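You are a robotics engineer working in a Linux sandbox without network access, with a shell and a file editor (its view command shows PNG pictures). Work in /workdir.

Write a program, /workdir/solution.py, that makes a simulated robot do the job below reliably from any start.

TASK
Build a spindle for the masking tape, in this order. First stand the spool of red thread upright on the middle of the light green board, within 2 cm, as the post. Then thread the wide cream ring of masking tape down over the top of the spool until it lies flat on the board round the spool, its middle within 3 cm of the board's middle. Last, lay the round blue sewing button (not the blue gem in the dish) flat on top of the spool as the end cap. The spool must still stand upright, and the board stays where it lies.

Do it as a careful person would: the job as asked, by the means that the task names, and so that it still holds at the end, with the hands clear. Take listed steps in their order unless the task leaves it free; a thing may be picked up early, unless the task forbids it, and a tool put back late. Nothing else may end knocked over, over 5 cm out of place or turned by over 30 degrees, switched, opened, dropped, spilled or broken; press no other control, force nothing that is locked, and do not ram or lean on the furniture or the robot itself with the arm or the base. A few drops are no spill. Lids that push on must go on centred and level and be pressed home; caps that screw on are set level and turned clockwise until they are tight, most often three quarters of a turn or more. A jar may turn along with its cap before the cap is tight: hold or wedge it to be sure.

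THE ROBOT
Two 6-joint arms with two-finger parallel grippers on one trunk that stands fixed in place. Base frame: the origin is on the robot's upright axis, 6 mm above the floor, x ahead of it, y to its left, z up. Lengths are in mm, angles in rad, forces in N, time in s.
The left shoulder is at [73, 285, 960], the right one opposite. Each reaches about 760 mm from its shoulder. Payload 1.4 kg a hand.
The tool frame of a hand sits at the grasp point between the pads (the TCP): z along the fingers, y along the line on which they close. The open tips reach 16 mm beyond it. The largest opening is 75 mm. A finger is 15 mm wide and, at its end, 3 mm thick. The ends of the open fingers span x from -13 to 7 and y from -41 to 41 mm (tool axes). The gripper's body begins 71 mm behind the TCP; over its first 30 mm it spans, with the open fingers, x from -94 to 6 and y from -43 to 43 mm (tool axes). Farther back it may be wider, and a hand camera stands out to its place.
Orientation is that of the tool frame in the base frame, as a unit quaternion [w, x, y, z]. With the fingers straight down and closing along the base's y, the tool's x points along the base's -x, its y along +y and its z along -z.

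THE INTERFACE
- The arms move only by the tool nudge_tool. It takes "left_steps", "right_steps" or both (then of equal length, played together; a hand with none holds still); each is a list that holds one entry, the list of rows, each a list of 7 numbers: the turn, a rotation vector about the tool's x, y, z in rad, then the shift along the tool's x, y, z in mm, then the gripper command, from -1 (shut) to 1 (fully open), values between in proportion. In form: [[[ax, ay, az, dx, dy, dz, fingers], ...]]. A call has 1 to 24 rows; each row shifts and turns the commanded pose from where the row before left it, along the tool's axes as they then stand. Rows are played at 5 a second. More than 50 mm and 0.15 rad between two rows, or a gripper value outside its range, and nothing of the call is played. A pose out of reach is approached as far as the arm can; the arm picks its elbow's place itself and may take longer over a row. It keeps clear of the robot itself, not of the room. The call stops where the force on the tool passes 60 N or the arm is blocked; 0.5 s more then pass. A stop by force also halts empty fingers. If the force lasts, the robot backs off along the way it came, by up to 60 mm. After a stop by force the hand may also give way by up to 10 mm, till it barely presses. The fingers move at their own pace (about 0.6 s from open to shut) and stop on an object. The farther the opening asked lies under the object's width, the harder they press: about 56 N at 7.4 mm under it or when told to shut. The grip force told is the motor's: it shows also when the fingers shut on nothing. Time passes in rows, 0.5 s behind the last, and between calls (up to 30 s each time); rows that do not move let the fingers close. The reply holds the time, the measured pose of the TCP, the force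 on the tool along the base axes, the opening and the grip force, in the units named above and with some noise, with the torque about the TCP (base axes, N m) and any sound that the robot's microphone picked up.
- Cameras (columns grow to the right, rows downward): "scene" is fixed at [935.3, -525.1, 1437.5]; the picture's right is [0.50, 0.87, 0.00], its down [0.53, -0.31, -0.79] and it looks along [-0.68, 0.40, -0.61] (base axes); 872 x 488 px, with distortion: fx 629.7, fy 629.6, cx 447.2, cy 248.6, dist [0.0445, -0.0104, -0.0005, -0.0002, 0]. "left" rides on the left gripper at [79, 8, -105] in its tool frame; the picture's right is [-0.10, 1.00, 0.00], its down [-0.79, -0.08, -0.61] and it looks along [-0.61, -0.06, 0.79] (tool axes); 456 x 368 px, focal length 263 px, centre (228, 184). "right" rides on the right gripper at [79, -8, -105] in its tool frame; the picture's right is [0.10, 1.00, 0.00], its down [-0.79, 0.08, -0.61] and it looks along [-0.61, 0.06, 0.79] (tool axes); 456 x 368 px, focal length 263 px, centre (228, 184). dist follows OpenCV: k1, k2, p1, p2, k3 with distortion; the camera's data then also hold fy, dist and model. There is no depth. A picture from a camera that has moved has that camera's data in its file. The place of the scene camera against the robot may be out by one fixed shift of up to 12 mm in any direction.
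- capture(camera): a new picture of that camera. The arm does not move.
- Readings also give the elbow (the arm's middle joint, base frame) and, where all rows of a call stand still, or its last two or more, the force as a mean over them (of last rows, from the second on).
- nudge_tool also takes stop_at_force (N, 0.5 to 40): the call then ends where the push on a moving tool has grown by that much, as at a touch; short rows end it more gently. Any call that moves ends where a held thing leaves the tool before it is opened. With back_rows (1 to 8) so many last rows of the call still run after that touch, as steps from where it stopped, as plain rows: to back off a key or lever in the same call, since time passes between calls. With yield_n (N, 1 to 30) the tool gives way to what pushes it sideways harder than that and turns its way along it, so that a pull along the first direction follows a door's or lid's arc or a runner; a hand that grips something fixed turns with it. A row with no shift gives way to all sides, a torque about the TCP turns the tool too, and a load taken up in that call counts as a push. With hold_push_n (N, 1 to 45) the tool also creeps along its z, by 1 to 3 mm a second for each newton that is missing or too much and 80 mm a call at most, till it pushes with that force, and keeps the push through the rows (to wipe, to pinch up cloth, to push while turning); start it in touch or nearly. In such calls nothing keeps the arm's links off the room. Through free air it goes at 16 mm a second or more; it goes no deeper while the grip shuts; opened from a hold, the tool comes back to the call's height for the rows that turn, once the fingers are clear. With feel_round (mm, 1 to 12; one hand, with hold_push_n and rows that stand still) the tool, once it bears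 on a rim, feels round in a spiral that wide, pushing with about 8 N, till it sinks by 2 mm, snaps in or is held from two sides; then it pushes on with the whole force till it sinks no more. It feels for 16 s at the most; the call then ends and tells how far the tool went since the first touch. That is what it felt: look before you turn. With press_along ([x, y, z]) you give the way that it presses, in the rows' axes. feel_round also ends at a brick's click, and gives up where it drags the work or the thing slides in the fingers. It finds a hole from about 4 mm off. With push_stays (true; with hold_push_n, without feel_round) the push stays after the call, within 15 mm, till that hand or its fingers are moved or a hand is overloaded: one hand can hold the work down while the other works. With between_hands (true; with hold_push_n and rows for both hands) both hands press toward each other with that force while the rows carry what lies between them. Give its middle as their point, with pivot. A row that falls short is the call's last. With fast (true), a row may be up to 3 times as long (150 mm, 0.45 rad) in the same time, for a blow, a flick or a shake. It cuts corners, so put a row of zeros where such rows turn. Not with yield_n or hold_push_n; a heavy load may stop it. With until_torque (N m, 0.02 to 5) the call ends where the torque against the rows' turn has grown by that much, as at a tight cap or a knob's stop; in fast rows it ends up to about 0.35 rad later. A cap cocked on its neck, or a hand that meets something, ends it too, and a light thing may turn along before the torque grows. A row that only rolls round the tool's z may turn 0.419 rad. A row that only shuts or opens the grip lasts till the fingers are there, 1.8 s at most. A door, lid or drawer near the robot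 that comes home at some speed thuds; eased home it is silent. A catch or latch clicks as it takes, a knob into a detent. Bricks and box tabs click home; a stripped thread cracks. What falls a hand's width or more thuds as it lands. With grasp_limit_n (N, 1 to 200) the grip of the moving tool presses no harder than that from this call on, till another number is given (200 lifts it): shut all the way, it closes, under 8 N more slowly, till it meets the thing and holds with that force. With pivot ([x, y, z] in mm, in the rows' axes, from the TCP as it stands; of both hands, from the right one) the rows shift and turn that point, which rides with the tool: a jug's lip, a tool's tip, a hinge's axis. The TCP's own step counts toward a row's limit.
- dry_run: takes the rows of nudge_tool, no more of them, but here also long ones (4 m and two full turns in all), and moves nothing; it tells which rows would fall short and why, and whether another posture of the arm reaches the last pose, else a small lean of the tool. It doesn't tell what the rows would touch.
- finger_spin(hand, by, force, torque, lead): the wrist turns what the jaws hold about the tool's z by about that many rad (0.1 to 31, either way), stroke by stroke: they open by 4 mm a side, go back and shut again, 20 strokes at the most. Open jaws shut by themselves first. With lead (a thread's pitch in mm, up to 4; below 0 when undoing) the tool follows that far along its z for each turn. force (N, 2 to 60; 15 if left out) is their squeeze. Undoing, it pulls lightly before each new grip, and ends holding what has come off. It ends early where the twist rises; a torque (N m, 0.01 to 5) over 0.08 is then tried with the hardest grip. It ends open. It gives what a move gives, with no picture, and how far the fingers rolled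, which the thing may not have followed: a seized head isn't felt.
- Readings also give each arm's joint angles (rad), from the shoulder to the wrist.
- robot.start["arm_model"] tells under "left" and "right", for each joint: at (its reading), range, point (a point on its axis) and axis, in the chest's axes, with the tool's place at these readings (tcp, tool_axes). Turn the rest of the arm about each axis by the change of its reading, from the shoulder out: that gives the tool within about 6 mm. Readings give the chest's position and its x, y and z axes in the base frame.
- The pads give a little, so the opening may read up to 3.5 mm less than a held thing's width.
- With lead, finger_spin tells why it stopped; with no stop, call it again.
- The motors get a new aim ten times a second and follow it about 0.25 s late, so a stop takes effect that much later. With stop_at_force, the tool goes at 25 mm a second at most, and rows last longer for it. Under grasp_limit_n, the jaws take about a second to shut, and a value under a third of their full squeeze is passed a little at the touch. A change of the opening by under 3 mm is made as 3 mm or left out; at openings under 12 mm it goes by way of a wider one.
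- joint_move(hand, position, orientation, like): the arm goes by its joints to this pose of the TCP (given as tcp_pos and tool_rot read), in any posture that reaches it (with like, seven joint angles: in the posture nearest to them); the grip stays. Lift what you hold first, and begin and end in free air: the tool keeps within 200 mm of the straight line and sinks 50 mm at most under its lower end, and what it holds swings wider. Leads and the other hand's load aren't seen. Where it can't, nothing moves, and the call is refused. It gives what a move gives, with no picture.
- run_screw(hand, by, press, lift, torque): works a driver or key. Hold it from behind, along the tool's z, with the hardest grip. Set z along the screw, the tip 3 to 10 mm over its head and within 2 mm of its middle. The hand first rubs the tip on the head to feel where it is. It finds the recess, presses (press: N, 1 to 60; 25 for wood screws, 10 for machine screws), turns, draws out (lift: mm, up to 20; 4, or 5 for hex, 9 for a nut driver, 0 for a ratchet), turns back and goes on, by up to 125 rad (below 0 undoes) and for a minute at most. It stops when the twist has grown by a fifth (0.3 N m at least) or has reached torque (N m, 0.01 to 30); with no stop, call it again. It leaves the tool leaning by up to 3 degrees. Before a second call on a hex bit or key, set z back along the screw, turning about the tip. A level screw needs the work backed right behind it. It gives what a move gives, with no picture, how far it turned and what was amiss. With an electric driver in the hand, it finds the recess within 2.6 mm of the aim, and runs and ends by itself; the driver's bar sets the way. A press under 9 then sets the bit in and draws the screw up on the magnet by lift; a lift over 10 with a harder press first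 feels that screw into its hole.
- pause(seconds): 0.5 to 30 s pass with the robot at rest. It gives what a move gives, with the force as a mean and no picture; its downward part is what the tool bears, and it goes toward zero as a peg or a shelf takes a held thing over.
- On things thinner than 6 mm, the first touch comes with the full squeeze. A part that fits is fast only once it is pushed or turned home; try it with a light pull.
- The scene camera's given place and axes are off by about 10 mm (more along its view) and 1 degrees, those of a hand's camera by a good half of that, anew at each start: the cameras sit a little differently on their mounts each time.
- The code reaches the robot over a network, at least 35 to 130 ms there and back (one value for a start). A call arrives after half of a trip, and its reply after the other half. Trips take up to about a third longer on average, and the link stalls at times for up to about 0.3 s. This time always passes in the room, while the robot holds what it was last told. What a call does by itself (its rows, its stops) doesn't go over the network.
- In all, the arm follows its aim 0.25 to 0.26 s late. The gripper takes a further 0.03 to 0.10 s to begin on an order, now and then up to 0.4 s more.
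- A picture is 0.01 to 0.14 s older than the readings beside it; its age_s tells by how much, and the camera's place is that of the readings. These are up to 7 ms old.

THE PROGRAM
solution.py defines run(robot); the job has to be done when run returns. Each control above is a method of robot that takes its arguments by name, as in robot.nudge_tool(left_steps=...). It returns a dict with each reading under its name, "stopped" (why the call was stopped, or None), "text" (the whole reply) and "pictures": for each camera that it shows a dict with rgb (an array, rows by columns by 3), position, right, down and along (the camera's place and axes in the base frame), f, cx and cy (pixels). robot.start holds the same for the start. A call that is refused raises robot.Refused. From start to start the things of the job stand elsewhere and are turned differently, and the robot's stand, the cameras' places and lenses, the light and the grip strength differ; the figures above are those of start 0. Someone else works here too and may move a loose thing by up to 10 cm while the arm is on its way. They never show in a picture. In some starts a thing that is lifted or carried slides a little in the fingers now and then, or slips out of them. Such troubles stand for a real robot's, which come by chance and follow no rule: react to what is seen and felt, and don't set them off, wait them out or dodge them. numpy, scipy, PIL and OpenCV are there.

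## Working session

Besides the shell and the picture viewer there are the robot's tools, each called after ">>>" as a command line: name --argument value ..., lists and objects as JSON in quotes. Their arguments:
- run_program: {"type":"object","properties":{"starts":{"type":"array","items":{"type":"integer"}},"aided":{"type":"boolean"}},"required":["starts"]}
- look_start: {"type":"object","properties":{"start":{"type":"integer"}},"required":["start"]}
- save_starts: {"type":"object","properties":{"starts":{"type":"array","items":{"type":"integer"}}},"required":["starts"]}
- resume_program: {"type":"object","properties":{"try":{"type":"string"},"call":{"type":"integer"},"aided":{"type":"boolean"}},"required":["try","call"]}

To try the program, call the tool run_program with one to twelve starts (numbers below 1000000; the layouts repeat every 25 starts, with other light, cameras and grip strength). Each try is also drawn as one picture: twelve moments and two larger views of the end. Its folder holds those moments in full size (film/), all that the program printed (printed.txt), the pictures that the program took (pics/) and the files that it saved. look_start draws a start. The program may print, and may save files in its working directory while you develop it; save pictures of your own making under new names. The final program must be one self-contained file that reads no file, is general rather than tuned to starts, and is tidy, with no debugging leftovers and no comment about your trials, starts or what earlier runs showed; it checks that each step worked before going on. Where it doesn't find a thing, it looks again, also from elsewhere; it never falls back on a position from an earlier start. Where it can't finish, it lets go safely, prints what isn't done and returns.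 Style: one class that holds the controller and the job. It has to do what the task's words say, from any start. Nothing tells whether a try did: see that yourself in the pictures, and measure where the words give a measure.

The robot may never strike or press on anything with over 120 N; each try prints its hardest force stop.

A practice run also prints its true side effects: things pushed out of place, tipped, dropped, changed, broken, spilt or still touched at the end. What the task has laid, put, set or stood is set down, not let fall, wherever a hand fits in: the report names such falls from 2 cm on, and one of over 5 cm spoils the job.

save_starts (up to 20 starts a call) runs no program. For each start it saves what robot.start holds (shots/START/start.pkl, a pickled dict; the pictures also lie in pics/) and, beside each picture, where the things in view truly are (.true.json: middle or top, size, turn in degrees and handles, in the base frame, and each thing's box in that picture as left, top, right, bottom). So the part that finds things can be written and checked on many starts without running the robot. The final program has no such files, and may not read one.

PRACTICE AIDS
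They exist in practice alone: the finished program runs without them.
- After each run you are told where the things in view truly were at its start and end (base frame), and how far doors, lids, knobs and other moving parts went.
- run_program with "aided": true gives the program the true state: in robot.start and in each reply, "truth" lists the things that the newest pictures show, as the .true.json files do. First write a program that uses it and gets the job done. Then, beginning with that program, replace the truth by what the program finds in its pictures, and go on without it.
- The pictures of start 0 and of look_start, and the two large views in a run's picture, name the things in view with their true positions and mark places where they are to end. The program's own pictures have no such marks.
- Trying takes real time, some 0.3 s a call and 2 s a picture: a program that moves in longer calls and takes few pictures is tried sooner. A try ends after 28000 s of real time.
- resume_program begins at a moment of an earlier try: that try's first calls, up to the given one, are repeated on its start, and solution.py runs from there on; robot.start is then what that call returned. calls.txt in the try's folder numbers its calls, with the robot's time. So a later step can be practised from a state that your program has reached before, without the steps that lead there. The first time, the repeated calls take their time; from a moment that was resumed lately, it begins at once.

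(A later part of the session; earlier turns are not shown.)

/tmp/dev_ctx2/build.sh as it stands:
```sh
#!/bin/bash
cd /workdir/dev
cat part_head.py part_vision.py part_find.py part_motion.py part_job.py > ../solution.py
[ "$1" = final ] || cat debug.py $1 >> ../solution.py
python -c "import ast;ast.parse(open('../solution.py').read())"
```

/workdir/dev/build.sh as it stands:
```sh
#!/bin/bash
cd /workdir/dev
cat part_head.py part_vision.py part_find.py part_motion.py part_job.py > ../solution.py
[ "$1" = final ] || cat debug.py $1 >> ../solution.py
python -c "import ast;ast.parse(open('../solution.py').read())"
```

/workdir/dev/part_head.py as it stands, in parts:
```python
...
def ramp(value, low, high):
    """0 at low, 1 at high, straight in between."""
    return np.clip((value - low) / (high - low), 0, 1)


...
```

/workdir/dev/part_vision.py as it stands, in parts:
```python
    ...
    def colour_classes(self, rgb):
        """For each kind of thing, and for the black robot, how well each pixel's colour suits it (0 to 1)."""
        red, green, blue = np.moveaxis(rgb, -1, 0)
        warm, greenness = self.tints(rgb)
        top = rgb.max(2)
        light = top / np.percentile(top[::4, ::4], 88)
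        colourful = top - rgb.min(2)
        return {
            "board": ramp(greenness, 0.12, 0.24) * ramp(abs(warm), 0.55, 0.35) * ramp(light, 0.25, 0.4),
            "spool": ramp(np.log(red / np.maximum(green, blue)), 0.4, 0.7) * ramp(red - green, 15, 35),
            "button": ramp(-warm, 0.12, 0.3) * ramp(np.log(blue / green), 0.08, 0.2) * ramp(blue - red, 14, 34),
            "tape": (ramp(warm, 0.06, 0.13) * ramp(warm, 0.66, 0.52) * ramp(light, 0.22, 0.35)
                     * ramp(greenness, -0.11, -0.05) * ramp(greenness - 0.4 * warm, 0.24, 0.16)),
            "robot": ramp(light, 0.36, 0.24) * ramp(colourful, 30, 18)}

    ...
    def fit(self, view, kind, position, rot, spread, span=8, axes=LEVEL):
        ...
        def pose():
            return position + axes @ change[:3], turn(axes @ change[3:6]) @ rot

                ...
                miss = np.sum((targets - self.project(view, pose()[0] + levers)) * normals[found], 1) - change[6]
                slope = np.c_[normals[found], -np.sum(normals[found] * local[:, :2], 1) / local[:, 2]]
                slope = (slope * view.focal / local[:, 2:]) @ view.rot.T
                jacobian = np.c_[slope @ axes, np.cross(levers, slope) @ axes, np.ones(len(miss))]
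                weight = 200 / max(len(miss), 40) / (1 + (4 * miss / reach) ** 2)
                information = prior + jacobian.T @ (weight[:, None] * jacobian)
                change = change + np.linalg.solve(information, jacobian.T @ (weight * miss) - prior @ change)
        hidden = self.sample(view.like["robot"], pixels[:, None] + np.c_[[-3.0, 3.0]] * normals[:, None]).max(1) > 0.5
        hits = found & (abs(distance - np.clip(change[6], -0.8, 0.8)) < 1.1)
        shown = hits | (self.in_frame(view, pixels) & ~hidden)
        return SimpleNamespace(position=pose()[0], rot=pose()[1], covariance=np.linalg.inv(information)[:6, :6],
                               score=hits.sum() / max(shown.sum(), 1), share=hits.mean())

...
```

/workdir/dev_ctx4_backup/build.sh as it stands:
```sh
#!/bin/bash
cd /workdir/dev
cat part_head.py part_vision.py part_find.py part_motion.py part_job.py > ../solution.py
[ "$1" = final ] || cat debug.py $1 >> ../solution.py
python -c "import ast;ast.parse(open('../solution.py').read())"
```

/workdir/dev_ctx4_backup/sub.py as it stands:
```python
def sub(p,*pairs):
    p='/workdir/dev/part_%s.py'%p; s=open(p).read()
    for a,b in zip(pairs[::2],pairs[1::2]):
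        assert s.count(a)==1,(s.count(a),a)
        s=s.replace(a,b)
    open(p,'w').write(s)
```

```bash
cd /workdir; cat -n dev/part_job.py | sed -n 1,230p
```

```text
     1	    # ------------------------------------------------------------------ knowing where things are
     2	
     3	    def floor(self, position):
     4	        """The point on the board or the table under a position."""
     5	        board = self.things["board"]
     6	        on_board = np.all(abs((position - board.position) @ board.rot)[:2] < BOARD_HALF)
     7	        return np.r_[position[:2], self.table + HEIGHT["board"] * on_board]
     8	
     9	    def sight(self, view, kind, near=None, within=40.0, touched=False):
    10	        """Looks for a thing, anywhere or near a place, and notes where it is; touched if its level has been felt."""
    11	        def spread(place):
    12	            level = LEVEL_SPREAD + bool(view.arm) * LEVEL_SLOPE * apart(place, self.things["board"].position)
    13	            return np.array([30, 30, 0.5 if touched else level, 0, 0, 0])
    14	
    15	        if near is None:
    16	            places = [self.floor(place) for place in self.guesses(view, kind, self.table)]
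    17	        else:
    18	            places = [near] + [place if apart(place, near) < 25 else self.floor(place)
    19	                               for place in self.guesses(view, kind, near[2]) if apart(place, near) < within]
    20	        refuted = [] if view.arm else self.refuted[kind]
    21	        fits = [self.fit(view, kind, place, LEVEL, spread(place)) for place in places
    22	                if min(apart(place, arm.points[0]) for arm in self.arms) < FARTHEST
    23	                and all(apart(place, wrong) > 25 for wrong in refuted)]
    24	        fits = [seen for seen in fits if seen and seen.score > (0.6 if near is None else 0.52) and seen.share > 0.4]
    25	        if not fits:
    26	            return None
    27	        self.things[kind] = max(fits, key=lambda seen: seen.share)
    28	        return self.things[kind]
    29	
    30	    def scene_views(self):
    31	        """The scene camera's view as it is, and then with the arms drawn back to two places."""
    32	        yield self.look()
    33	        for outward in (0.0, 0.9):
    34	            for arm in self.arms:
    35	                self.park(arm, outward)
    36	            yield self.look()
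    37	
    38	    def survey(self):
    39	        """Finds the board, and with it the table, and notes the other things that the same view shows."""
    40	        for view in self.scene_views():
    41	            board = self.find_board(view)
    42	            if board:
    43	                break
    44	        else:
    45	            raise RuntimeError("the green board is nowhere to be seen")
    46	        known = self.things.get("board")
    47	        if not known:
    48	            self.white["scene"], self.table = view.grey, board.position[2]
    49	        board.position = self.cast(view, self.project(view, board.position), self.table)
    50	        board.rot = turn_onto(board.rot[:, 2], UP) @ board.rot
    51	        if not known or apart(board.position, known.position) > 8 or abs(board.rot[:, 0] @ known.rot[:, 1]) > 0.04:
    52	            self.things = {"board": board}
    53	        for kind in RADIUS.keys() - self.things.keys():
    54	            self.sight(view, kind)
    55	
    56	    def search(self, kind):
    57	        """Looks for a thing with the scene camera, and then over the table with the hand cameras."""
    58	        if any(self.sight(view, kind) for view in self.scene_views()):
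    59	            return
    60	        middle = self.floor(self.things["board"].position)
    61	        for arm in self.arms:
    62	            self.calibrate(arm)
    63	            inward = -np.sign(arm.points[0][1])
    64	            targets = [middle] + [self.floor(arm.points[0] + turn(UP * inward * bearing) @ [radius, 0, 0])
    65	                                  for radius, bearings in ((470, (0.5, 0.05, -0.4)), (650, (-0.3, 0.1, 0.5)))
    66	                                  for bearing in bearings]
    67	            if any(self.sight(self.view_from(arm, target, 300), kind) for target in targets):
    68	                return
    69	        if kind != "button" or kind not in self.homes or not self.in_place("tape"):
    70	            raise RuntimeError(f"the {kind} is nowhere to be seen")
    71	        self.in_the_way = ["button", "tape"]        # the ring can hide a button that has fallen into it
    72	
    73	    def calibrate(self, arm):
    74	        """Learns the arm's errors from views of the board, unless they are known."""
    75	        for _ in range(3):
    76	            if arm.calibrated:
    77	                return
    78	            self.survey()
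    79	            board, sightings, tips, misfit = self.things["board"], [], [], np.inf
    80	            # Most of an arm's shift is the scene camera's error, which the arms share.
    81	            arm.errors = np.zeros_like(arm.errors)
    82	            arm.errors[9:12] = sum(other.errors[9:12] for other in self.arms if other.calibrated)
    83	            self.set_opening(arm, FULL_OPENING)
    84	            for distance, twist, lean in CALIBRATION_VIEWS:
    85	                view = self.view_from(arm, board.position, distance, twist, lean)
    86	                self.white.setdefault(arm.name, view.grey)
    87	                seen = self.match_board(view)
    88	                tips += filter(None, [self.fingertips(view)])
    89	                if seen:
    90	                    sightings.append((view, seen))
    91	                    arm.errors, misfit = self.solve_errors(arm, sightings, tips, board)
    92	            arm.calibrated = len(sightings) >= 3 and len(tips) > 0 and misfit < 100
    93	            if not arm.calibrated:
    94	                arm.errors = np.zeros_like(arm.errors)
    95	                self.park(arm)
    96	            arm.low[ELBOW] = STRAIGHT_ELBOW + 0.15 + max(-0.05, -arm.errors[ELBOW])
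    97	        if not arm.calibrated:
    98	            raise RuntimeError(f"the {arm.name} hand's camera does not find the board")
    99	
   100	    def true_up(self, view):
   101	        """Corrects a hand camera's view, and its arm's model, by the board. False if the board does not lie there."""
   102	        board = self.things["board"]
   103	        seen = self.fit(view, "board", board.position, board.rot, np.repeat([6, 0.02], 3), span=32)
   104	        if not seen or seen.score < 0.6 or np.linalg.norm(seen.position - board.position) > 16:
   105	            return False
   106	        view.eye += board.position - seen.position
   107	        view.arm.errors[9:12] += board.position - seen.position
   108	        return True
   109	
   110	    def inspect(self, arm, kinds):
   111	        """Looks at the board's middle, if need be from several sides, and notes which of the things are there."""
   112	        for kind in kinds:
   113	            self.things.pop(kind, None)
   114	        for twist in (0.0, 0.6, -0.6):
   115	            if all(kind in self.things for kind in kinds):
   116	                return
   117	            view = self.view_from(arm, self.goal("spool") + 20 * UP, 230, twist, lean=0.1)
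   118	            if not self.true_up(view) and twist == 0:
   119	                self.park(arm)
   120	                self.survey()
   121	            for kind in kinds:
   122	                if kind not in self.things and (kind == "spool" or "spool" in self.things):
   123	                    self.sight(view, kind, self.goal(kind))
   124	                if kind not in self.things:
   125	                    self.sight(view, kind, self.goal("spool"), within=130)
   126	
   127	    # ------------------------------------------------------------------ picking and placing
   128	
   129	    @staticmethod
   130	    def hold(kind, pitch, side):
   131	        """Where a thing's underside is in the tool frame when it is gripped; a ring hangs to one side."""
   132	        up = np.array([-np.sin(pitch), 0.0, -np.cos(pitch)])
   133	        if kind == "spool":
   134	            return np.array([0.0, 0.0, 6.0]) - 27 * up
   135	        if kind == "tape":
   136	            return np.array([-3.0, side * (RADIUS[kind] + HOLE_RADIUS) / 2, -3.0]) - HEIGHT[kind] * up
   137	        inward = np.array([np.cos(pitch), 0.0, -np.sin(pitch)])
   138	        return TIP + np.interp(pitch, [0, 0.2, 0.42, 0.6], [-5.0, -3.5, 0.5, 4.0]) * inward
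   139	
   140	    def threaded(self, kind, place):
   141	        """Whether this is the ring, lying round the spool."""
   142	        return kind == "tape" and "spool" in self.things and apart(self.goal("tape"), place) < HOLE_RADIUS
   143	
   144	    def stance(self, arm, kind, place, pitch, side):
   145	        """A tool pose, in reach and with room for the hand, that holds a thing at place; or None."""
   146	        hold = self.hold(kind, pitch, side)
   147	        for twist in TWISTS:
   148	            rot = self.attitude(arm, place - self.attitude(arm, place, pitch, twist) @ hold, pitch, twist)
   149	            position = place - rot @ hold
   150	            if ((position + rot @ CAMERA)[2] - CAMERA_RADIUS < place[2] + 8
   151	                    or not all(self.reaches(arm, position + height * UP, rot) for height in (0, OVER_SPOOL if kind == "tape" else 20))):
   152	                return None
   153	            tips = position + np.array([[x, y * (OPENING[kind] / 2 + 6), TIP[2]] for x in (-8, 10) for y in (-1, 1)]) @ rot.T
   154	            on_edge = kind == "button" and any(self.floor(tip)[2] > self.floor(place)[2] for tip in tips)
   155	            if not on_edge and self.headroom(arm, position, rot, LETTING_GO[kind], margin=2, ignore=kind) > -1:
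   156	                return position, rot
   157	        return None
   158	
   159	    def plan(self, kind, place, goal):
   160	        """The arm, pitch and side that take a thing from place to goal most steeply, with reach to spare; or None."""
   161	        options = []
   162	        for arm in self.arms:
   163	            usual = np.sign(self.bearing(arm, place) - self.bearing(arm, goal)) or 1.0
   164	            if self.threaded(kind, place):
   165	                usual = np.sign(self.bearing(arm, self.goal("tape")) - self.bearing(arm, place)) or 1.0
   166	            for side in (usual, -usual) if kind == "tape" else (usual,):
   167	                serving = (pitch for pitch in PITCHES
   168	                           if all(self.stance(arm, kind, end, pitch, side) for end in (place, goal)))
   169	                pitches = list(islice(serving, 5))
   170	                if pitches:
   171	                    options.append((arm, pitches[len(pitches) // 2], side))
   172	                    break
   173	        return min(options, key=lambda option: option[1], default=None)
   174	
   175	    def sight_again(self, arm, kind, allowed, touched=False):
   176	        """Looks at a thing with the hand's camera. Raises InterruptedError if it has gone or been moved."""
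   177	        expected = self.things.pop(kind).position
   178	        seen = self.sight(self.look(arm), kind, expected, 140, touched)
   179	        if not seen:
   180	            self.refuted[kind].append(expected)
   181	        if not seen or apart(seen.position, expected) > allowed:
   182	            raise InterruptedError(f"the {kind} is not where it was")
   183	        return seen.position
   184	
   185	    def straddle(self, arm, kind, rot, hold):
   186	        """Brings the open fingers round a thing until the hand's camera shows it between them; returns its place.
   187	
   188	        The button is so thin that the fingertips have to rest on what it lies on. They are lifted for each
   189	        correction, since dragging them would strain the arm, which would then spring off as they close.
   190	        """
   191	        thin, aim = kind == "button", self.things[kind].position - rot @ hold
   192	        for tried in range(5):
   193	            self.move(arm, aim + thin * 5 * UP, rot, tolerance=2.0)
   194	            aim[:2] = self.tool(arm)[0][:2]
   195	            if thin:
   196	                self.lower(arm, aim[2], patience=5)
   197	            position, axes = self.tool(arm)
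   198	            aim[2] = position[2]
   199	            if thin:
   200	                self.things[kind].position[2] = (position + axes @ hold)[2]
   201	            place = self.sight_again(arm, kind, 20, touched=thin)
   202	            off = place - position - axes @ hold
   203	            if np.all(abs(off @ np.c_[np.cross(axes[:, 1], UP), axes[:, 1], UP]) < np.add(AIM[kind], tried / 4)):
   204	                return place
   205	            aim += off
   206	        raise InterruptedError(f"the fingers do not come to rest beside the {kind}")
   207	
   208	    def pick(self, arm, kind, pitch, side):
   209	        """Closes in on a thing, looking at it on the way, and lifts it."""
   210	        place, hold = self.things[kind].position, self.hold(kind, pitch, side)
   211	        self.rise(arm, 90)
   212	        threaded = self.threaded(kind, place)
   213	        self.set_opening(arm, (LETTING_GO if threaded else OPENING)[kind])
   214	        for back, allowed in ((120, 50), (50, 20)):
   215	            stance = self.stance(arm, kind, place, pitch, side)
   216	            if not stance:
   217	                raise InterruptedError(f"the {kind} needs another grip")
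   218	            position, rot = stance
   219	            self.travel(arm, position - back * rot[:, 2], rot, clearance=10, pace=30 if back > 50 else 12)
   220	            place = self.sight_again(arm, kind, allowed)
   221	        self.move(arm, place - rot @ hold - 30 * rot[:, 2] + 6 * UP, rot, tolerance=4)
   222	        place = self.straddle(arm, kind, rot, hold)
   223	        if not -3 < self.grip(arm, SQUEEZE[kind]) - WIDTH[kind] < 8:
   224	            raise InterruptedError(f"the fingers missed the {kind}")
   225	        position, axes = self.tool(arm)
   226	        inside = (self.things.pop(kind).position - position) @ axes
   227	        arm.held = SimpleNamespace(kind=kind, position=np.r_[inside[0], hold[1], inside[2]], rot=axes.T,
   228	                                   pitch=pitch, side=side, origin=place)
   229	        self.homes.setdefault(kind, place)
   230	        self.move(arm, position + (OVER_SPOOL if threaded else CARRY) * UP, axes)
```

```bash
cd /workdir; cat -n dev/part_job.py | sed -n 230,440p; cat dev/debug.py dev/hack6.py dev/bench.py dev/sub.py
```

```text
   230	        self.move(arm, position + (OVER_SPOOL if threaded else CARRY) * UP, axes)
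   231	        self.check_held(arm)
   232	
   233	    def check_held(self, arm):
   234	        """Sees how the thing sits in the fingers now, and returns the view."""
   235	        view, held = self.look(arm), arm.held
   236	        position, rot = self.tool(arm)
   237	        seen = self.fit(view, held.kind, position + rot @ held.position, rot @ held.rot, PLAY[held.kind], 16, rot)
   238	        if seen and seen.score > 0.6:
   239	            held.position, held.rot = (seen.position - position) @ rot, rot.T @ seen.rot
   240	        return view
   241	
   242	    def carrying(self, arm, place):
   243	        """The tool pose that has the held thing level enough, with its underside at place."""
   244	        held = arm.held
   245	        rot = self.attitude(arm, place - self.attitude(arm, place, held.pitch) @ held.position, held.pitch)
   246	        levelling = turn_vector(turn_onto(rot @ held.rot[:, 2], UP))
   247	        lean = np.linalg.norm(levelling) + 1e-9
   248	        for angle in np.linspace(np.clip(lean - LEAN[held.kind], 0, 0.25), 0, 4):
   249	            axes = turn(levelling * angle / lean) @ rot
   250	            if self.reaches(arm, place - axes @ held.position, axes):
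   251	                break
   252	        return place - axes @ held.position, axes
   253	
   254	    def carry(self, arm, place):
   255	        self.travel(arm, *self.carrying(arm, place), clearance=16, pace=18)
   256	        return self.check_held(arm)
   257	
   258	    def set_down(self, arm, place):
   259	        """Lowers the held thing straight down until it bears on place, and lets go."""
   260	        self.move(arm, *self.carrying(arm, place + 10 * UP), tolerance=4)
   261	        self.check_held(arm)
   262	        self.settle(arm, *self.carrying(arm, place + 10 * UP), tolerance=3)
   263	        self.lower(arm, self.carrying(arm, place)[0][2])
   264	        self.let_go(arm, place)
   265	
   266	    def let_go(self, arm, place):
   267	        kind, arm.held = arm.held.kind, None
   268	        self.things[kind] = SimpleNamespace(position=place, rot=LEVEL)
   269	        self.set_opening(arm, LETTING_GO[kind])
   270	        position, rot = self.tool(arm)
   271	        self.move(arm, position - 45 * rot[:, 2] + 8 * UP, rot)
   272	
   273	    def put_aside(self, arm, place):
   274	        self.carry(arm, place + CARRY * UP)
   275	        self.set_down(arm, place)
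   276	
   277	    def stand_spool(self, arm):
   278	        if not self.true_up(self.carry(arm, self.goal("spool") + (CARRY - 4) * UP)):
   279	            raise InterruptedError("the board is not where it was")
   280	        self.set_down(arm, self.goal("spool"))
   281	
   282	    def check_spool(self, view):
   283	        """Notes where exactly the spool stands. Raises InterruptedError if it is not there any more."""
   284	        self.true_up(view)
   285	        if not self.sight(view, "spool", self.floor(self.things.pop("spool").position), within=20):
   286	            raise InterruptedError("the spool is not where it was")
   287	
   288	    def thread_tape(self, arm):
   289	        spool, base = self.things["spool"].position, arm.points[0]
   290	        beside = base + turn(UP * arm.held.side * 115 / apart(spool, base)) @ (spool - base)
   291	        self.check_spool(self.carry(arm, beside + (CARRY - 4) * UP))
   292	        self.move(arm, *self.carrying(arm, beside + OVER_SPOOL * UP), tolerance=4)
   293	        # Off centre, the ring leaves more room for the finger inside it.
   294	        place = self.goal("tape") - 5 * arm.held.side * self.tool(arm)[1][:, 1] * [1, 1, 0]
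   295	        self.move(arm, *self.carrying(arm, place + OVER_SPOOL * UP), tolerance=5, pace=14)
   296	        self.set_down(arm, place)
   297	
   298	    def lay_button(self, arm):
   299	        view = self.carry(arm, self.goal("button") + 16 * UP)
   300	        for gap in (7.0, 2.5, 2.5, 2.5, 2.5, 2.5):
   301	            self.check_spool(view)
   302	            position, rot = self.tool(arm)
   303	            off = position + rot @ arm.held.position - self.goal("button")
   304	            if np.hypot(*off[:2]) < 3.5 and off[2] < 4.5:
   305	                return self.let_go(arm, self.goal("button"))
   306	            self.move(arm, *self.carrying(arm, self.goal("button") + gap * UP), tolerance=1.8, pace=4)
   307	            view = self.check_held(arm)
   308	        raise InterruptedError("the button does not come to rest over the spool")
   309	
   310	    # ------------------------------------------------------------------ the job
   311	
   312	    def goal(self, kind):
   313	        if kind == "spool":
   314	            return self.floor(self.things["board"].position)
   315	        spool = self.things["spool"].position
   316	        return spool + HEIGHT["spool"] * UP if kind == "button" else spool
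   317	
   318	    def in_place(self, kind):
   319	        if kind not in self.things or "spool" not in self.things:
   320	            return False
   321	        position, middle = self.things[kind].position, self.goal("button" if kind == "button" else "spool")
   322	        built_on = any(self.in_place(later) for later in STEPS[STEPS.index(kind) + 1:])
   323	        return (apart(position, middle) < ALLOWED[kind] + built_on * MORE_ONCE_BUILT_ON
   324	                and abs(position[2] - middle[2]) < 10 and (kind != "tape" or self.threaded(kind, position)))
   325	
   326	    def neighbours(self, kind, place, distance):
   327	        """The other things that come within a distance of a place, the largest first."""
   328	        others = sorted(RADIUS.keys() & self.things.keys() - {kind}, key=RADIUS.get, reverse=True)
   329	        return [other for other in others if apart(self.things[other].position, place) < RADIUS[other] + distance]
   330	
   331	    def spare_places(self, kind):
   332	        """Free places where a thing can wait: where it came from, and on the board's ends."""
   333	        board = self.things["board"]
   334	        offsets = [(93, 0)] if kind == "tape" else [(115, 45), (115, -45)]
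   335	        places = [self.homes[kind]] if kind in self.homes else []
   336	        places += [self.floor(board.position + board.rot @ [end * x, y, 0]) for end in (-1, 1) for x, y in offsets]
   337	        return [place for place in places if not self.neighbours(kind, place, RADIUS[kind] + 5)
   338	                and apart(place, self.things[kind].position) > 30 and apart(place, board.position) > 90]
   339	
   340	    def route(self, kind):
   341	        """A plan for moving a thing, and the spare place that it goes to if not to its goal.
   342	
   343	        A thing goes to a spare place when it is in the way, or when only the other arm reaches its goal.
   344	        """
   345	        place, aside = self.things[kind].position, kind in self.in_the_way
   346	        plan = not aside and self.plan(kind, place, self.goal(kind))
   347	        if plan:
   348	            return plan, None
   349	        for spare in self.spare_places(kind):
   350	            plan = self.plan(kind, place, spare)
   351	            if plan and (aside or self.plan(kind, spare, self.goal(kind))):
   352	                return plan, spare
   353	        return None, None
   354	
   355	    def transfer(self, kind):
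   356	        """Brings a thing to its goal or aside, or else does what has to come first."""
   357	        if kind not in self.things:
   358	            return self.search(kind)
   359	        placed = [other for other in STEPS if other != kind and self.in_place(other)]
   360	        strays = [other for other in self.neighbours(kind, self.goal("spool"), RADIUS["tape"] + 20)
   361	                  if other not in STEPS[:STEPS.index(kind)]]
   362	        if strays and not self.in_the_way:
   363	            return self.in_the_way.append(strays[0])
   364	        plan, spare = self.route(kind)
   365	        if not plan:
   366	            for other in self.neighbours(kind, self.things[kind].position, RADIUS[kind] + 50):
   367	                if other not in self.in_the_way:
   368	                    return self.in_the_way.extend([other] if self.in_the_way else [kind, other])
   369	            raise RuntimeError(f"the {kind} is out of reach")
   370	        arm, pitch, side = plan
   371	        if not arm.calibrated:
   372	            self.calibrate(arm)
   373	            return self.inspect(arm, placed)
   374	        for other in self.arms:
   375	            if other is not arm:
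   376	                self.park(other)
   377	        self.pick(arm, kind, pitch, side)
   378	        if spare is not None:
   379	            self.put_aside(arm, spare)
   380	            del self.in_the_way[-1:]
   381	            return None
   382	        {"spool": self.stand_spool, "tape": self.thread_tape, "button": self.lay_button}[kind](arm)
   383	        return self.inspect(arm, placed + [kind])
   384	
   385	    def free_hands(self):
   386	        """Puts back what a hand still holds, and draws empty fingers away from the table."""
   387	        for arm in self.arms:
   388	            if arm.held:
   389	                self.put_aside(arm, arm.held.origin)
   390	            elif self.tool(arm)[0][2] < self.table + 100:
   391	                self.set_opening(arm, np.clip(self.width(arm) + 6 * (arm.fingers == -1), 30, FULL_OPENING))
   392	                self.rise(arm, 110)
   393	
   394	    def take_stock(self):
   395	        """At the start and after a setback: frees the hands and sees how things stand."""
   396	        self.free_hands()
   397	        for arm in self.arms:
   398	            if arm.calibrated and apart(self.tool(arm)[0], self.goal("spool")) < 130:
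   399	                self.inspect(arm, [kind for kind in STEPS if kind not in self.things or self.in_place(kind)])
   400	        self.survey()
   401	
   402	    def build(self):
   403	        """Works until every thing is in its place. Raises RuntimeError if that can't be done."""
   404	        in_doubt = True
   405	        for _ in range(ATTEMPTS):
   406	            try:
   407	                if in_doubt:
   408	                    self.take_stock()
   409	                    in_doubt = False
   410	                to_do = self.in_the_way[-1:] or [kind for kind in STEPS if not self.in_place(kind)]
   411	                if not to_do:
   412	                    return
   413	                self.transfer(to_do[0])
   414	            except InterruptedError as setback:
   415	                print("Trying again:", setback)
   416	                in_doubt = True
   417	        raise RuntimeError("too many attempts failed")
   418	
   419	    def withdraw(self):
   420	        for _ in range(3):
   421	            with suppress(InterruptedError):
   422	                self.free_hands()
   423	                for arm in self.arms:
   424	                    self.park(arm)
   425	                return
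   426	
   427	    def run(self):
   428	        try:
   429	            self.build()
   430	            outcome = "The spindle is built."
   431	        except RuntimeError as trouble:
   432	            outcome = f"Not placed: {', '.join(kind for kind in STEPS if not self.in_place(kind))} ({trouble})."
   433	        self.withdraw()
   434	        print(outcome)
   435	
   436	
   437	def run(robot):
   438	    Spindle(robot).run()


# ======== development wrapper
import pickle as _pk, functools as _ft, time as _time
_LOG=open('trace.txt','w'); _CALLS=open('moves.txt','w'); _D=[0]; _N=[0]; _TR=[None]; _VIEWS=[]
_NAME={'spool':'thread spool','board':'small green backdrop board','tape':'masking tape','button':'button'}
def _fmt(v):
    if isinstance(v,SimpleNamespace):
        if hasattr(v,'axes'): return v.name
        if hasattr(v,'focal'): return 'view%s'%getattr(v,'n','')
        return '<%s tilt %.1f%s>'%(_fmt(v.position),np.degrees(np.arccos(min(1,v.rot[2,2]))),' s%.2f/%.2f'%(v.score,v.share) if hasattr(v,'score') else '')
    if isinstance(v,np.ndarray):
        if v.shape==(3,3): return 'R(p%.1f)'%np.degrees(np.arccos(min(1,abs(v[2,2]))))
        return '['+' '.join('%.1f'%x if abs(v).max()>3 else '%.3f'%x for x in v.ravel()[:18])+']'
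    if isinstance(v,(tuple,list)): return '('+', '.join(_fmt(x) for x in v[:6])+')'
    if isinstance(v,float): return '%.2f'%v
    if isinstance(v,dict): return '{}'
    return str(v)
def _say(*a): print('  '*_D[0]+' '.join(map(str,a)),file=_LOG,flush=True)
class _Robot:
    def __init__(s,r): s.r=r; s.start=r.start; s.Refused=r.Refused; _TR[0]=r.start.get('truth')
    def __getattr__(s,n):
        def f(**k):
            _N[0]+=1; r=getattr(s.r,n)(**k)
            if r.get('truth') is not None: _TR[0]=r['truth']
            if n=='nudge_tool':
                h='left' if 'left_steps' in k else 'right'
                print(_N[0],'t%.1f'%r['t'],h,len(k[h+'_steps'][0]),'g%.2f'%k[h+'_steps'][0][-1][-1],r[h+'_tcp_pos'],'w',r[h+'_grip_width'],'ff',r[h+'_finger_force'],'F',r[h+'_force'],file=_CALLS,flush=True)
            if r.get('stopped') or 'reach' in r['text'] or 'sound' in r['text']:
                _say('!!',_N[0],r.get('stopped'),[l for l in r['text'].split('\n') if not l.startswith(('left_','right_','chest','t:','truth'))])
            return r
        return f
def _wrap(name):
    f=getattr(Spindle,name)
    @_ft.wraps(f)
    def g(self,*a,**k):
        big=name in _BIG; n0=_N[0]
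        head='%s(%s)'%(name,', '.join([_fmt(x) for x in a]+['%s=%s'%(x,_fmt(y)) for x,y in k.items()]))
        if big: _say('#%d t%.0f'%(n0,self.reading['t']),head)
        _D[0]+=1
        try: r=f(self,*a,**k)
        except Exception as e:
            if not hasattr(e,'said'): e.said=1; _say('XX #%d'%_N[0],name,repr(e))
            raise
        finally: _D[0]-=1
        x=''
        if name in('move','settle','travel','go_through'):
            x='calls %d err %s'%(_N[0]-n0,_fmt(self.tool(a[0])[0]-a[1])) if name!='go_through' else ''
        if name=='lower': x='calls %d at %s F %s lag %s'%(_N[0]-n0,_fmt(self.tool(a[0])[0]),self.reading[a[0].name+'_force'],_fmt(a[0].command-self.joints(a[0])))
        if name=='look':
            r.n=_N[0]; head='look'
            if _TR[0]:
                b=[t for t in self.robot.start['truth'] if t['name']==_NAME['board']][0]
                off=(self.things['board'].position if 'board' in self.things else 0)-(np.array(b['centre'])-[0,0,2]) if not hasattr(self,'_off') else self._off
                if 'board' in self.things: self._off=off
                x=' '.join('%s%s t%s'%(k,_fmt(np.array(t['centre'])+off-UP*HEIGHT[k]/2),t['tilt']) for k in RADIUS for t in _TR[0] if t['name']==_NAME[k])
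            _VIEWS.append(dict(n=r.n,arm=r.arm and r.arm.name,eye=r.eye.copy(),joints=r.arm and r.joints,errors=r.arm and r.arm.errors.copy(),rot=r.rot,table=self.table,things=dict(self.things),white=dict(self.white),tool=r.arm and self.tool(r.arm),held=r.arm and r.arm.held and SimpleNamespace(**vars(r.arm.held))))
        if name=='check_held' and a[0].held:
            p,R=self.tool(a[0]); h=a[0].held; x='tool %s world %s w %.1f'%(_fmt(h.position),_fmt(SimpleNamespace(position=p+R@h.position,rot=R@h.rot)),self.reading[a[0].name+'_grip_width'])
        if name=='solve_errors': head=name; r_='%s misfit %.1f n %d tips %d'%(np.round(np.r_[np.degrees(r[0][:9]),r[0][9:15]],1).tolist(),r[1],len(a[1]),len(a[2]))
        else: r_=_fmt(r)
        if name=='fit':
            _VIEWS[-1].setdefault('fits',[]).append((a[1],r))
            if a[1] in RADIUS and a[4][3]==0 and (not r or r.score>.6 or r.score<.35): return r
            head='fit '+a[1]
        if big and r is None or name=='settle' and _D[0]>3 or name=='let_go': return r
        _say('=' if big else '#%d'%_N[0],name if big else head,'->',r_,x)
        return r
    setattr(Spindle,name,g)
_BIG=('take_stock','survey','transfer','pick','place','calibrate','inspect','search','locate','stand_spool','thread_tape','lay_button','put_aside','free_hands','stand_up')
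for _n in _BIG+('plan','look','fit','sight','move','settle','travel','lower','grip','check_held','solve_errors','let_go','true_up'):
    if hasattr(Spindle,_n): _wrap(_n)
def run(robot):
    t0=_time.time()
    try:
        if 'HACK' in globals(): HACK(_Robot(robot))
        else: Spindle(_Robot(robot)).run()
    finally:
        _pk.dump(_VIEWS,open('views.pkl','wb')); print('calls',_N[0],'real %.0f'%(_time.time()-t0))

def HACK(robot):
    S=Spindle(robot)
    b=[t for t in robot.start['truth'] if t['name']==_NAME['board']][0]['centre']
    lay=int(np.argmin([np.hypot(b[0]-x,b[1]-y) for x,y in [(415,-32),(491,-23),(474,-9),(582,36),(450,51),(442,-9),(597,115),(557,-24),(514,-8),(567,23),(460,37),(468,46),(460,-8),(431,89),(551,56)]]))
    kind,off={0:('button',(0,26,16)),1:('button',(-26,0,16)),2:('button',(0,50,14)),3:('button',(5,25,16)),4:('button',(0,78,12)),5:('button',(0,13,16)),
      7:('tape',(0,-30,68)),8:('tape',(0,-45,68)),10:('tape',(0,-60,68)),11:('tape',(0,-20,68)),12:('spool',(0,-80,34)),13:('spool',(0,-150,34))}[lay]
    name={'button':'lay_button','tape':'thread_tape','spool':'stand_spool'}[kind]
    def bad(arm):
        delattr(S,name)
        S.carry(arm,S.goal(kind)+off); S.move(arm,*S.carrying(arm,S.goal(kind)+off),tolerance=2)
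        print('dropping',kind,off); arm.held=None; S.set_opening(arm,WIDTH[kind]+12); S.grip(arm,10)
        raise InterruptedError('hack drop')
    setattr(S,name,bad)
    S.run()
# re-run all logged sightings:  bench.py glob kind
__n=__name__; __name__="x"; exec(open("/workdir/dev/v2.py").read()); __name__=__n
R=[]
for d in sorted(glob.glob('runs/%s_*'%sys.argv[1])):
    T=truths(d); done=set(); txt=open(d+'/trace.txt').read()
    for m in re.finditer(r'sight\(view(\d+), (\w+)(?:, \[(.*?)\])?(.*?)\) -> (.*)',txt):
        n,k=int(m[1]),m[2]
        if (n,k) in done or n>200 or k not in sys.argv[2:] or k not in T[n] or T[n][k][1]>5: continue
        done.add((n,k)); v,view=load(d,n)
        if 'board' not in S.things:
            b=S.find_board(view); S.table=b.position[2]; S.things['board']=b
        if 'true_up(view%d)'%n in txt: S.true_up(view)
        near=np.array(m[3].split(),float) if m[3] else None
        if near is None and view.arm or near is not None and apart(near,T[n][k][0])>40 and '140' not in m[4]: continue
        f=S.sight(view,k,near,140,'True' in m[4])
        R.append((f.score if f else 0,f.share if f else 0,'%s:%d:%s'%(d[5:],n,k),'hand' if view.arm else 'scene'))
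for c in ('hand','scene'):
    r=sorted(x for x in R if x[3]==c); print(c,len(r),'mean %.3f'%np.mean([x[0] for x in r])); print('  '.join('%s %.2f/%.2f'%(x[2],x[0],x[1]) for x in r[:16]))
def sub(p,*pairs):
    p='/workdir/dev/part_%s.py'%p; s=open(p).read()
    for a,b in zip(pairs[::2],pairs[1::2]):
        assert s.count(a)==1,(s.count(a),a)
        s=s.replace(a,b)
    open(p,'w').write(s)
```

```bash
cd /workdir; cat dev/v2.py dev/x6.py; dev/build.sh; time python dev/bench.py '01[678]' button spool; nproc
```

```text
__n=__name__; __name__="x"; exec(open("/workdir/dev/show.py").read()); __name__=__n
import re
def truths(d):
    truth={}
    for l in open(d+'/trace.txt'):
        m=re.search(r'look -> view(\d+) (.*)',l)
        if m: truth[int(m[1])]={k:(np.array(v.split(),float),int(t)) for k,v,t in re.findall(r'(\w+)\[(.*?)\] t(\d+)',m[2])}
    return truth
if __name__=='__main__':
  tiles=[]
  for a in sys.argv[1:]:
    d,n,k=a.split(':'); d='runs/'+d; n=int(n); v,view=load(d,n); t=truths(d)[n][k][0]
    f=S.fit(view,k,t,LEVEL,np.array([30,30,.01,0,0,0])); print(a,f.position-t,f.bleed)
    c=S.project(view,f.position+UP*HEIGHT[k]/2).astype(int); r=30 if k=='button' else 48; sc=480//(2*r)
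    raw=np.array(Image.open(sorted([x for x in glob.glob(d+'/pics/*.png') if '/000_' not in x],key=lambda f:int(f.split('/')[-1].split('_')[0]))[[w['n'] for w in pickle.load(open(d+'/views.pkl','rb')) if w['n']>0].index(n)]).convert('RGB'))
    im=cv2.resize(raw,None,fx=sc,fy=sc,interpolation=cv2.INTER_CUBIC); draw(S,view,k,f,im,sc,(255,255,0))
    tiles.append(im[(c[1]-r)*sc:(c[1]+r)*sc,(c[0]-r)*sc:(c[0]+r)*sc])
  while len(tiles)%3: tiles.append(tiles[0]*0)
  Image.fromarray(np.vstack([np.hstack(tiles[i:i+3]) for i in range(0,len(tiles),3)])).save('/tmp/m.png')
__n=__name__; __name__="x"; exec(open("/workdir/dev/v2.py").read()); __name__=__n
tiles=[]
for a in sys.argv[1:]:
    d,n,k=a.split(':'); n=int(n); v,view=load('runs/'+d,n); t=truths('runs/'+d)[n][k][0]
    fs=[f for kk,f in v.get('fits',[]) if kk==k]; print(a,[f and (f.position,round(f.score,2)) for f in fs])
    f=max([f for f in fs if f],key=lambda f:f.share,default=SimpleNamespace(position=t,rot=LEVEL))
    c=S.project(view,f.position+UP*HEIGHT[k]/2); r=40 if k=='button' else 80; sc=400//(2*r); c=np.clip(c.astype(int),r,np.array(view.rgb.shape[1::-1])-r)
    im=cv2.resize(view.rgb.clip(0,255).astype(np.uint8),None,fx=sc,fy=sc,interpolation=cv2.INTER_CUBIC); draw(S,view,k,f,im,sc,(255,255,0))
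    lk=cv2.resize((np.dstack([view.like['robot'],view.like[k]*0,view.like[k]])*255).astype(np.uint8),None,fx=sc,fy=sc,interpolation=cv2.INTER_NEAREST)
    h=r*3//5 if k=='button' else r
    tiles.append(np.vstack([x[(c[1]-h)*sc:(c[1]+h)*sc,(c[0]-r)*sc:(c[0]+r)*sc] for x in (im,lk)]))
while len(tiles)%4: tiles.append(tiles[0]*0)
Image.fromarray(np.vstack([np.hstack(tiles[i:i+4]) for i in range(0,len(tiles),4)])).save('/tmp/m.png')
hand 560 mean 0.889
017_start61:100:button 0.00/0.00  018_start75:123:button 0.00/0.00  018_start77:153:button 0.00/0.00  018_start77:188:button 0.00/0.00  018_start78:124:button 0.00/0.00  016_start31:95:spool 0.62/0.61  017_start81:71:spool 0.64/0.64  016_start56:88:spool 0.70/0.70  017_start11:83:spool 0.71/0.71  018_start85:113:spool 0.72/0.72  017_start63:75:spool 0.74/0.74  017_start54:161:spool 0.74/0.74  017_start60:149:spool 0.75/0.75  017_start60:70:spool 0.75/0.75  018_start111:112:spool 0.75/0.75  018_start76:67:spool 0.75/0.75
scene 90 mean 0.848
017_start52:1:spool 0.00/0.00  017_start52:2:spool 0.00/0.00  017_start52:5:spool 0.00/0.00  017_start52:8:spool 0.00/0.00  017_start52:9:spool 0.00/0.00  017_start63:1:spool 0.67/0.67  018_start79:1:spool 0.72/0.72  018_start83:1:spool 0.74/0.74  016_start84:1:spool 0.75/0.75  018_start88:1:spool 0.76/0.76  018_start85:1:spool 0.76/0.76  018_start111:1:spool 0.77/0.77  016_start58:1:spool 0.77/0.77  016_start31:1:spool 0.78/0.78  016_start9:1:spool 0.78/0.78  018_start80:1:spool 0.78/0.78
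2
real	0m41.505s
user	0m41.366s
sys	0m0.701s
```

```bash
cd /workdir; python dev/x6.py 017_start61:100:button 018_start75:123:button 018_start77:153:button 018_start78:124:button; python dev/bench.py '01[678]' button
```

```text
017_start61:100:button [None, (array([438.26, 227.73, 783.13]), np.float64(1.0))]
018_start75:123:button [None, None, (array([436.98,  -1.92, 761.8 ]), np.float64(0.82))]
018_start77:153:button [None]
018_start78:124:button [None, None, (array([593.08,  69.58, 788.46]), np.float64(0.64))]
hand 176 mean 0.934
017_start61:100:button 0.00/0.00  018_start75:123:button 0.00/0.00  018_start77:153:button 0.00/0.00  018_start77:188:button 0.00/0.00  018_start78:124:button 0.00/0.00  016_start62:104:button 0.79/0.79  018_start82:83:button 0.80/0.80  017_start60:149:button 0.81/0.81  016_start33:88:button 0.81/0.81  018_start85:177:button 0.82/0.82  018_start85:191:button 0.82/0.82  018_start83:163:button 0.82/0.82  017_start50:91:button 0.82/0.82  017_start55:104:button 0.82/0.82  017_start60:134:button 0.82/0.82  016_start62:113:button 0.83/0.83
scene 43 mean 0.995
018_start83:1:button 0.79/0.79  016_start31:1:button 1.00/1.00  016_start33:1:button 1.00/1.00  016_start39:1:button 1.00/1.00  016_start51:1:button 1.00/1.00  016_start56:1:button 1.00/1.00  016_start57:1:button 1.00/1.00  016_start58:1:button 1.00/1.00  016_start61:1:button 1.00/1.00  016_start62:1:button 1.00/1.00  016_start64:1:button 1.00/1.00  016_start84:1:button 1.00/1.00  016_start9:1:button 1.00/1.00  017_start11:1:button 1.00/1.00  017_start50:1:button 1.00/1.00  017_start52:1:button 1.00/1.00
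```

View /tmp/m.png

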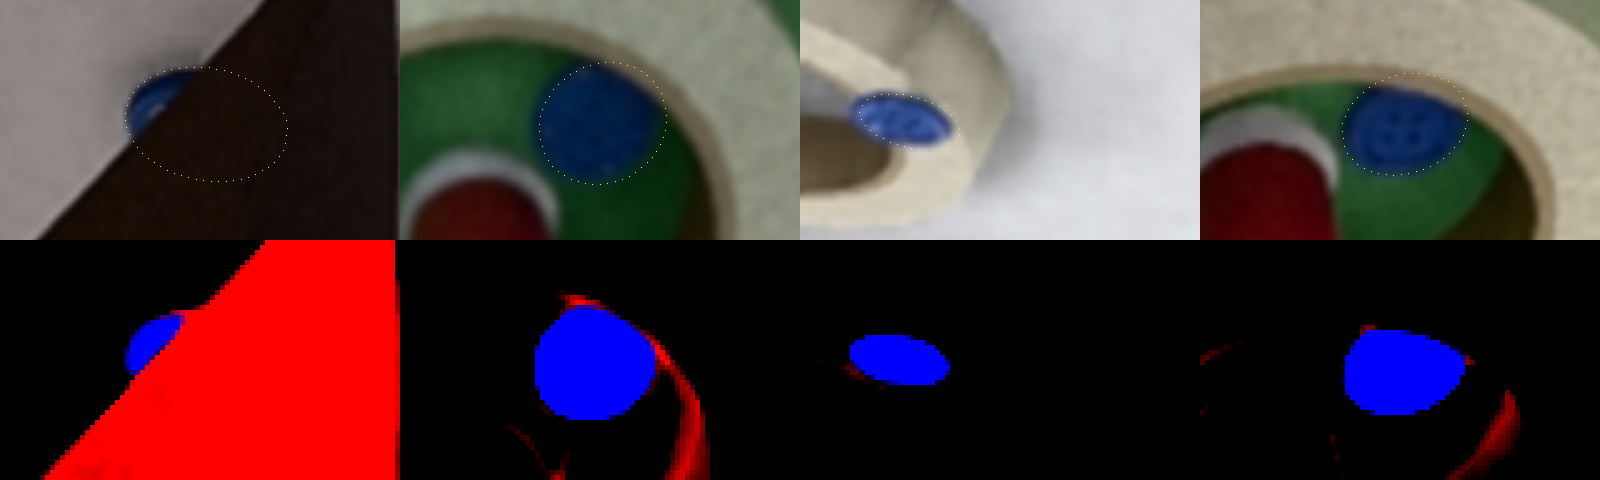

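```bash
cd /workdir; cp -r dev dev_ctx5_backup; cat > /tmp/e.py <<'EOF'
exec(open('/workdir/dev/sub.py').read())
sub('vision',
'''        hits = found & (abs(distance - np.clip(change[6], -0.8, 0.8)) < 1.1)
''','''        slack = max(1.1, 0.75 * view.focal / np.linalg.norm(pose()[0] - view.eye))
        hits = found & (abs(distance - np.clip(change[6], -0.8, 0.8)) < slack)
''',
'ramp(blue - red, 14, 34)','ramp(blue - red, 10, 28)',
'ramp(warm, 0.66, 0.52)','ramp(warm, 0.63, 0.5)')
EOF
python /tmp/e.py; dev/build.sh; (python dev/bench.py '01[678]' button > /tmp/b1.txt; python dev/bench.py '01[678]' spool >> /tmp/b1.txt) & python dev/bench.py '01[678]' tape; wait; cat /tmp/b1.txt
```

```text
hand 289 mean 0.922
017_start55:41:tape 0.65/0.63  017_start63:42:tape 0.75/0.58  018_start77:164:tape 0.76/0.74  017_start55:49:tape 0.77/0.77  018_start83:82:tape 0.77/0.62  018_start78:186:tape 0.78/0.53  018_start78:134:tape 0.78/0.53  018_start78:147:tape 0.79/0.44  018_start77:166:tape 0.79/0.74  018_start83:78:tape 0.80/0.77  018_start78:160:tape 0.80/0.51  017_start55:77:tape 0.80/0.76  018_start83:60:tape 0.80/0.67  018_start83:57:tape 0.82/0.79  016_start62:53:tape 0.82/0.70  017_start81:48:tape 0.82/0.82
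scene 67 mean 0.864
018_start82:1:tape 0.68/0.68  018_start111:1:tape 0.70/0.70  016_start39:1:tape 0.74/0.70  016_start31:1:tape 0.76/0.75  016_start57:1:tape 0.76/0.65  017_start54:1:tape 0.78/0.77  017_start54:25:tape 0.79/0.77  018_start77:1:tape 0.79/0.79  017_start54:66:tape 0.79/0.77  017_start54:55:tape 0.79/0.79  018_start83:1:tape 0.79/0.79  017_start81:1:tape 0.79/0.78  016_start33:1:tape 0.79/0.79  017_start54:98:tape 0.79/0.79  018_start75:53:tape 0.81/0.64  016_start33:50:tape 0.83/0.80
hand 176 mean 0.942
017_start61:100:button 0.00/0.00  018_start75:123:button 0.00/0.00  018_start77:153:button 0.00/0.00  018_start77:188:button 0.00/0.00  018_start78:124:button 0.00/0.00  016_start33:88:button 0.80/0.80  017_start60:149:button 0.81/0.81  018_start85:177:button 0.82/0.82  018_start82:83:button 0.83/0.83  016_start62:104:button 0.84/0.84  018_start77:92:button 0.84/0.84  016_start58:144:button 0.86/0.86  018_start83:163:button 0.86/0.86  017_start50:91:button 0.86/0.86  017_start11:129:button 0.86/0.84  017_start86:94:button 0.88/0.88
scene 43 mean 0.994
018_start83:1:button 0.75/0.75  016_start31:1:button 1.00/1.00  016_start33:1:button 1.00/1.00  016_start39:1:button 1.00/1.00  016_start51:1:button 1.00/1.00  016_start56:1:button 1.00/1.00  016_start57:1:button 1.00/1.00  016_start58:1:button 1.00/1.00  016_start61:1:button 1.00/1.00  016_start62:1:button 1.00/1.00  016_start64:1:button 1.00/1.00  016_start84:1:button 1.00/1.00  016_start9:1:button 1.00/1.00  017_start11:1:button 1.00/1.00  017_start50:1:button 1.00/1.00  017_start52:1:button 1.00/1.00
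hand 384 mean 0.871
016_start31:95:spool 0.62/0.61  017_start81:71:spool 0.64/0.64  016_start56:88:spool 0.70/0.70  017_start11:83:spool 0.71/0.71  018_start85:113:spool 0.72/0.72  017_start63:75:spool 0.74/0.74  017_start54:161:spool 0.74/0.74  017_start60:149:spool 0.75/0.75  017_start60:70:spool 0.75/0.75  018_start111:112:spool 0.75/0.75  018_start76:67:spool 0.75/0.75  016_start62:73:spool 0.75/0.75  018_start79:74:spool 0.75/0.75  017_start60:85:spool 0.76/0.76  016_start33:120:spool 0.77/0.77  017_start11:129:spool 0.77/0.77
scene 47 mean 0.714
017_start52:1:spool 0.00/0.00  017_start52:2:spool 0.00/0.00  017_start52:5:spool 0.00/0.00  017_start52:8:spool 0.00/0.00  017_start52:9:spool 0.00/0.00  017_start63:1:spool 0.67/0.67  018_start79:1:spool 0.72/0.72  018_start83:1:spool 0.74/0.74  016_start84:1:spool 0.75/0.75  018_start88:1:spool 0.76/0.76  018_start85:1:spool 0.76/0.76  018_start111:1:spool 0.77/0.77  016_start58:1:spool 0.77/0.77  016_start31:1:spool 0.78/0.78  016_start9:1:spool 0.78/0.78  018_start80:1:spool 0.78/0.78
```

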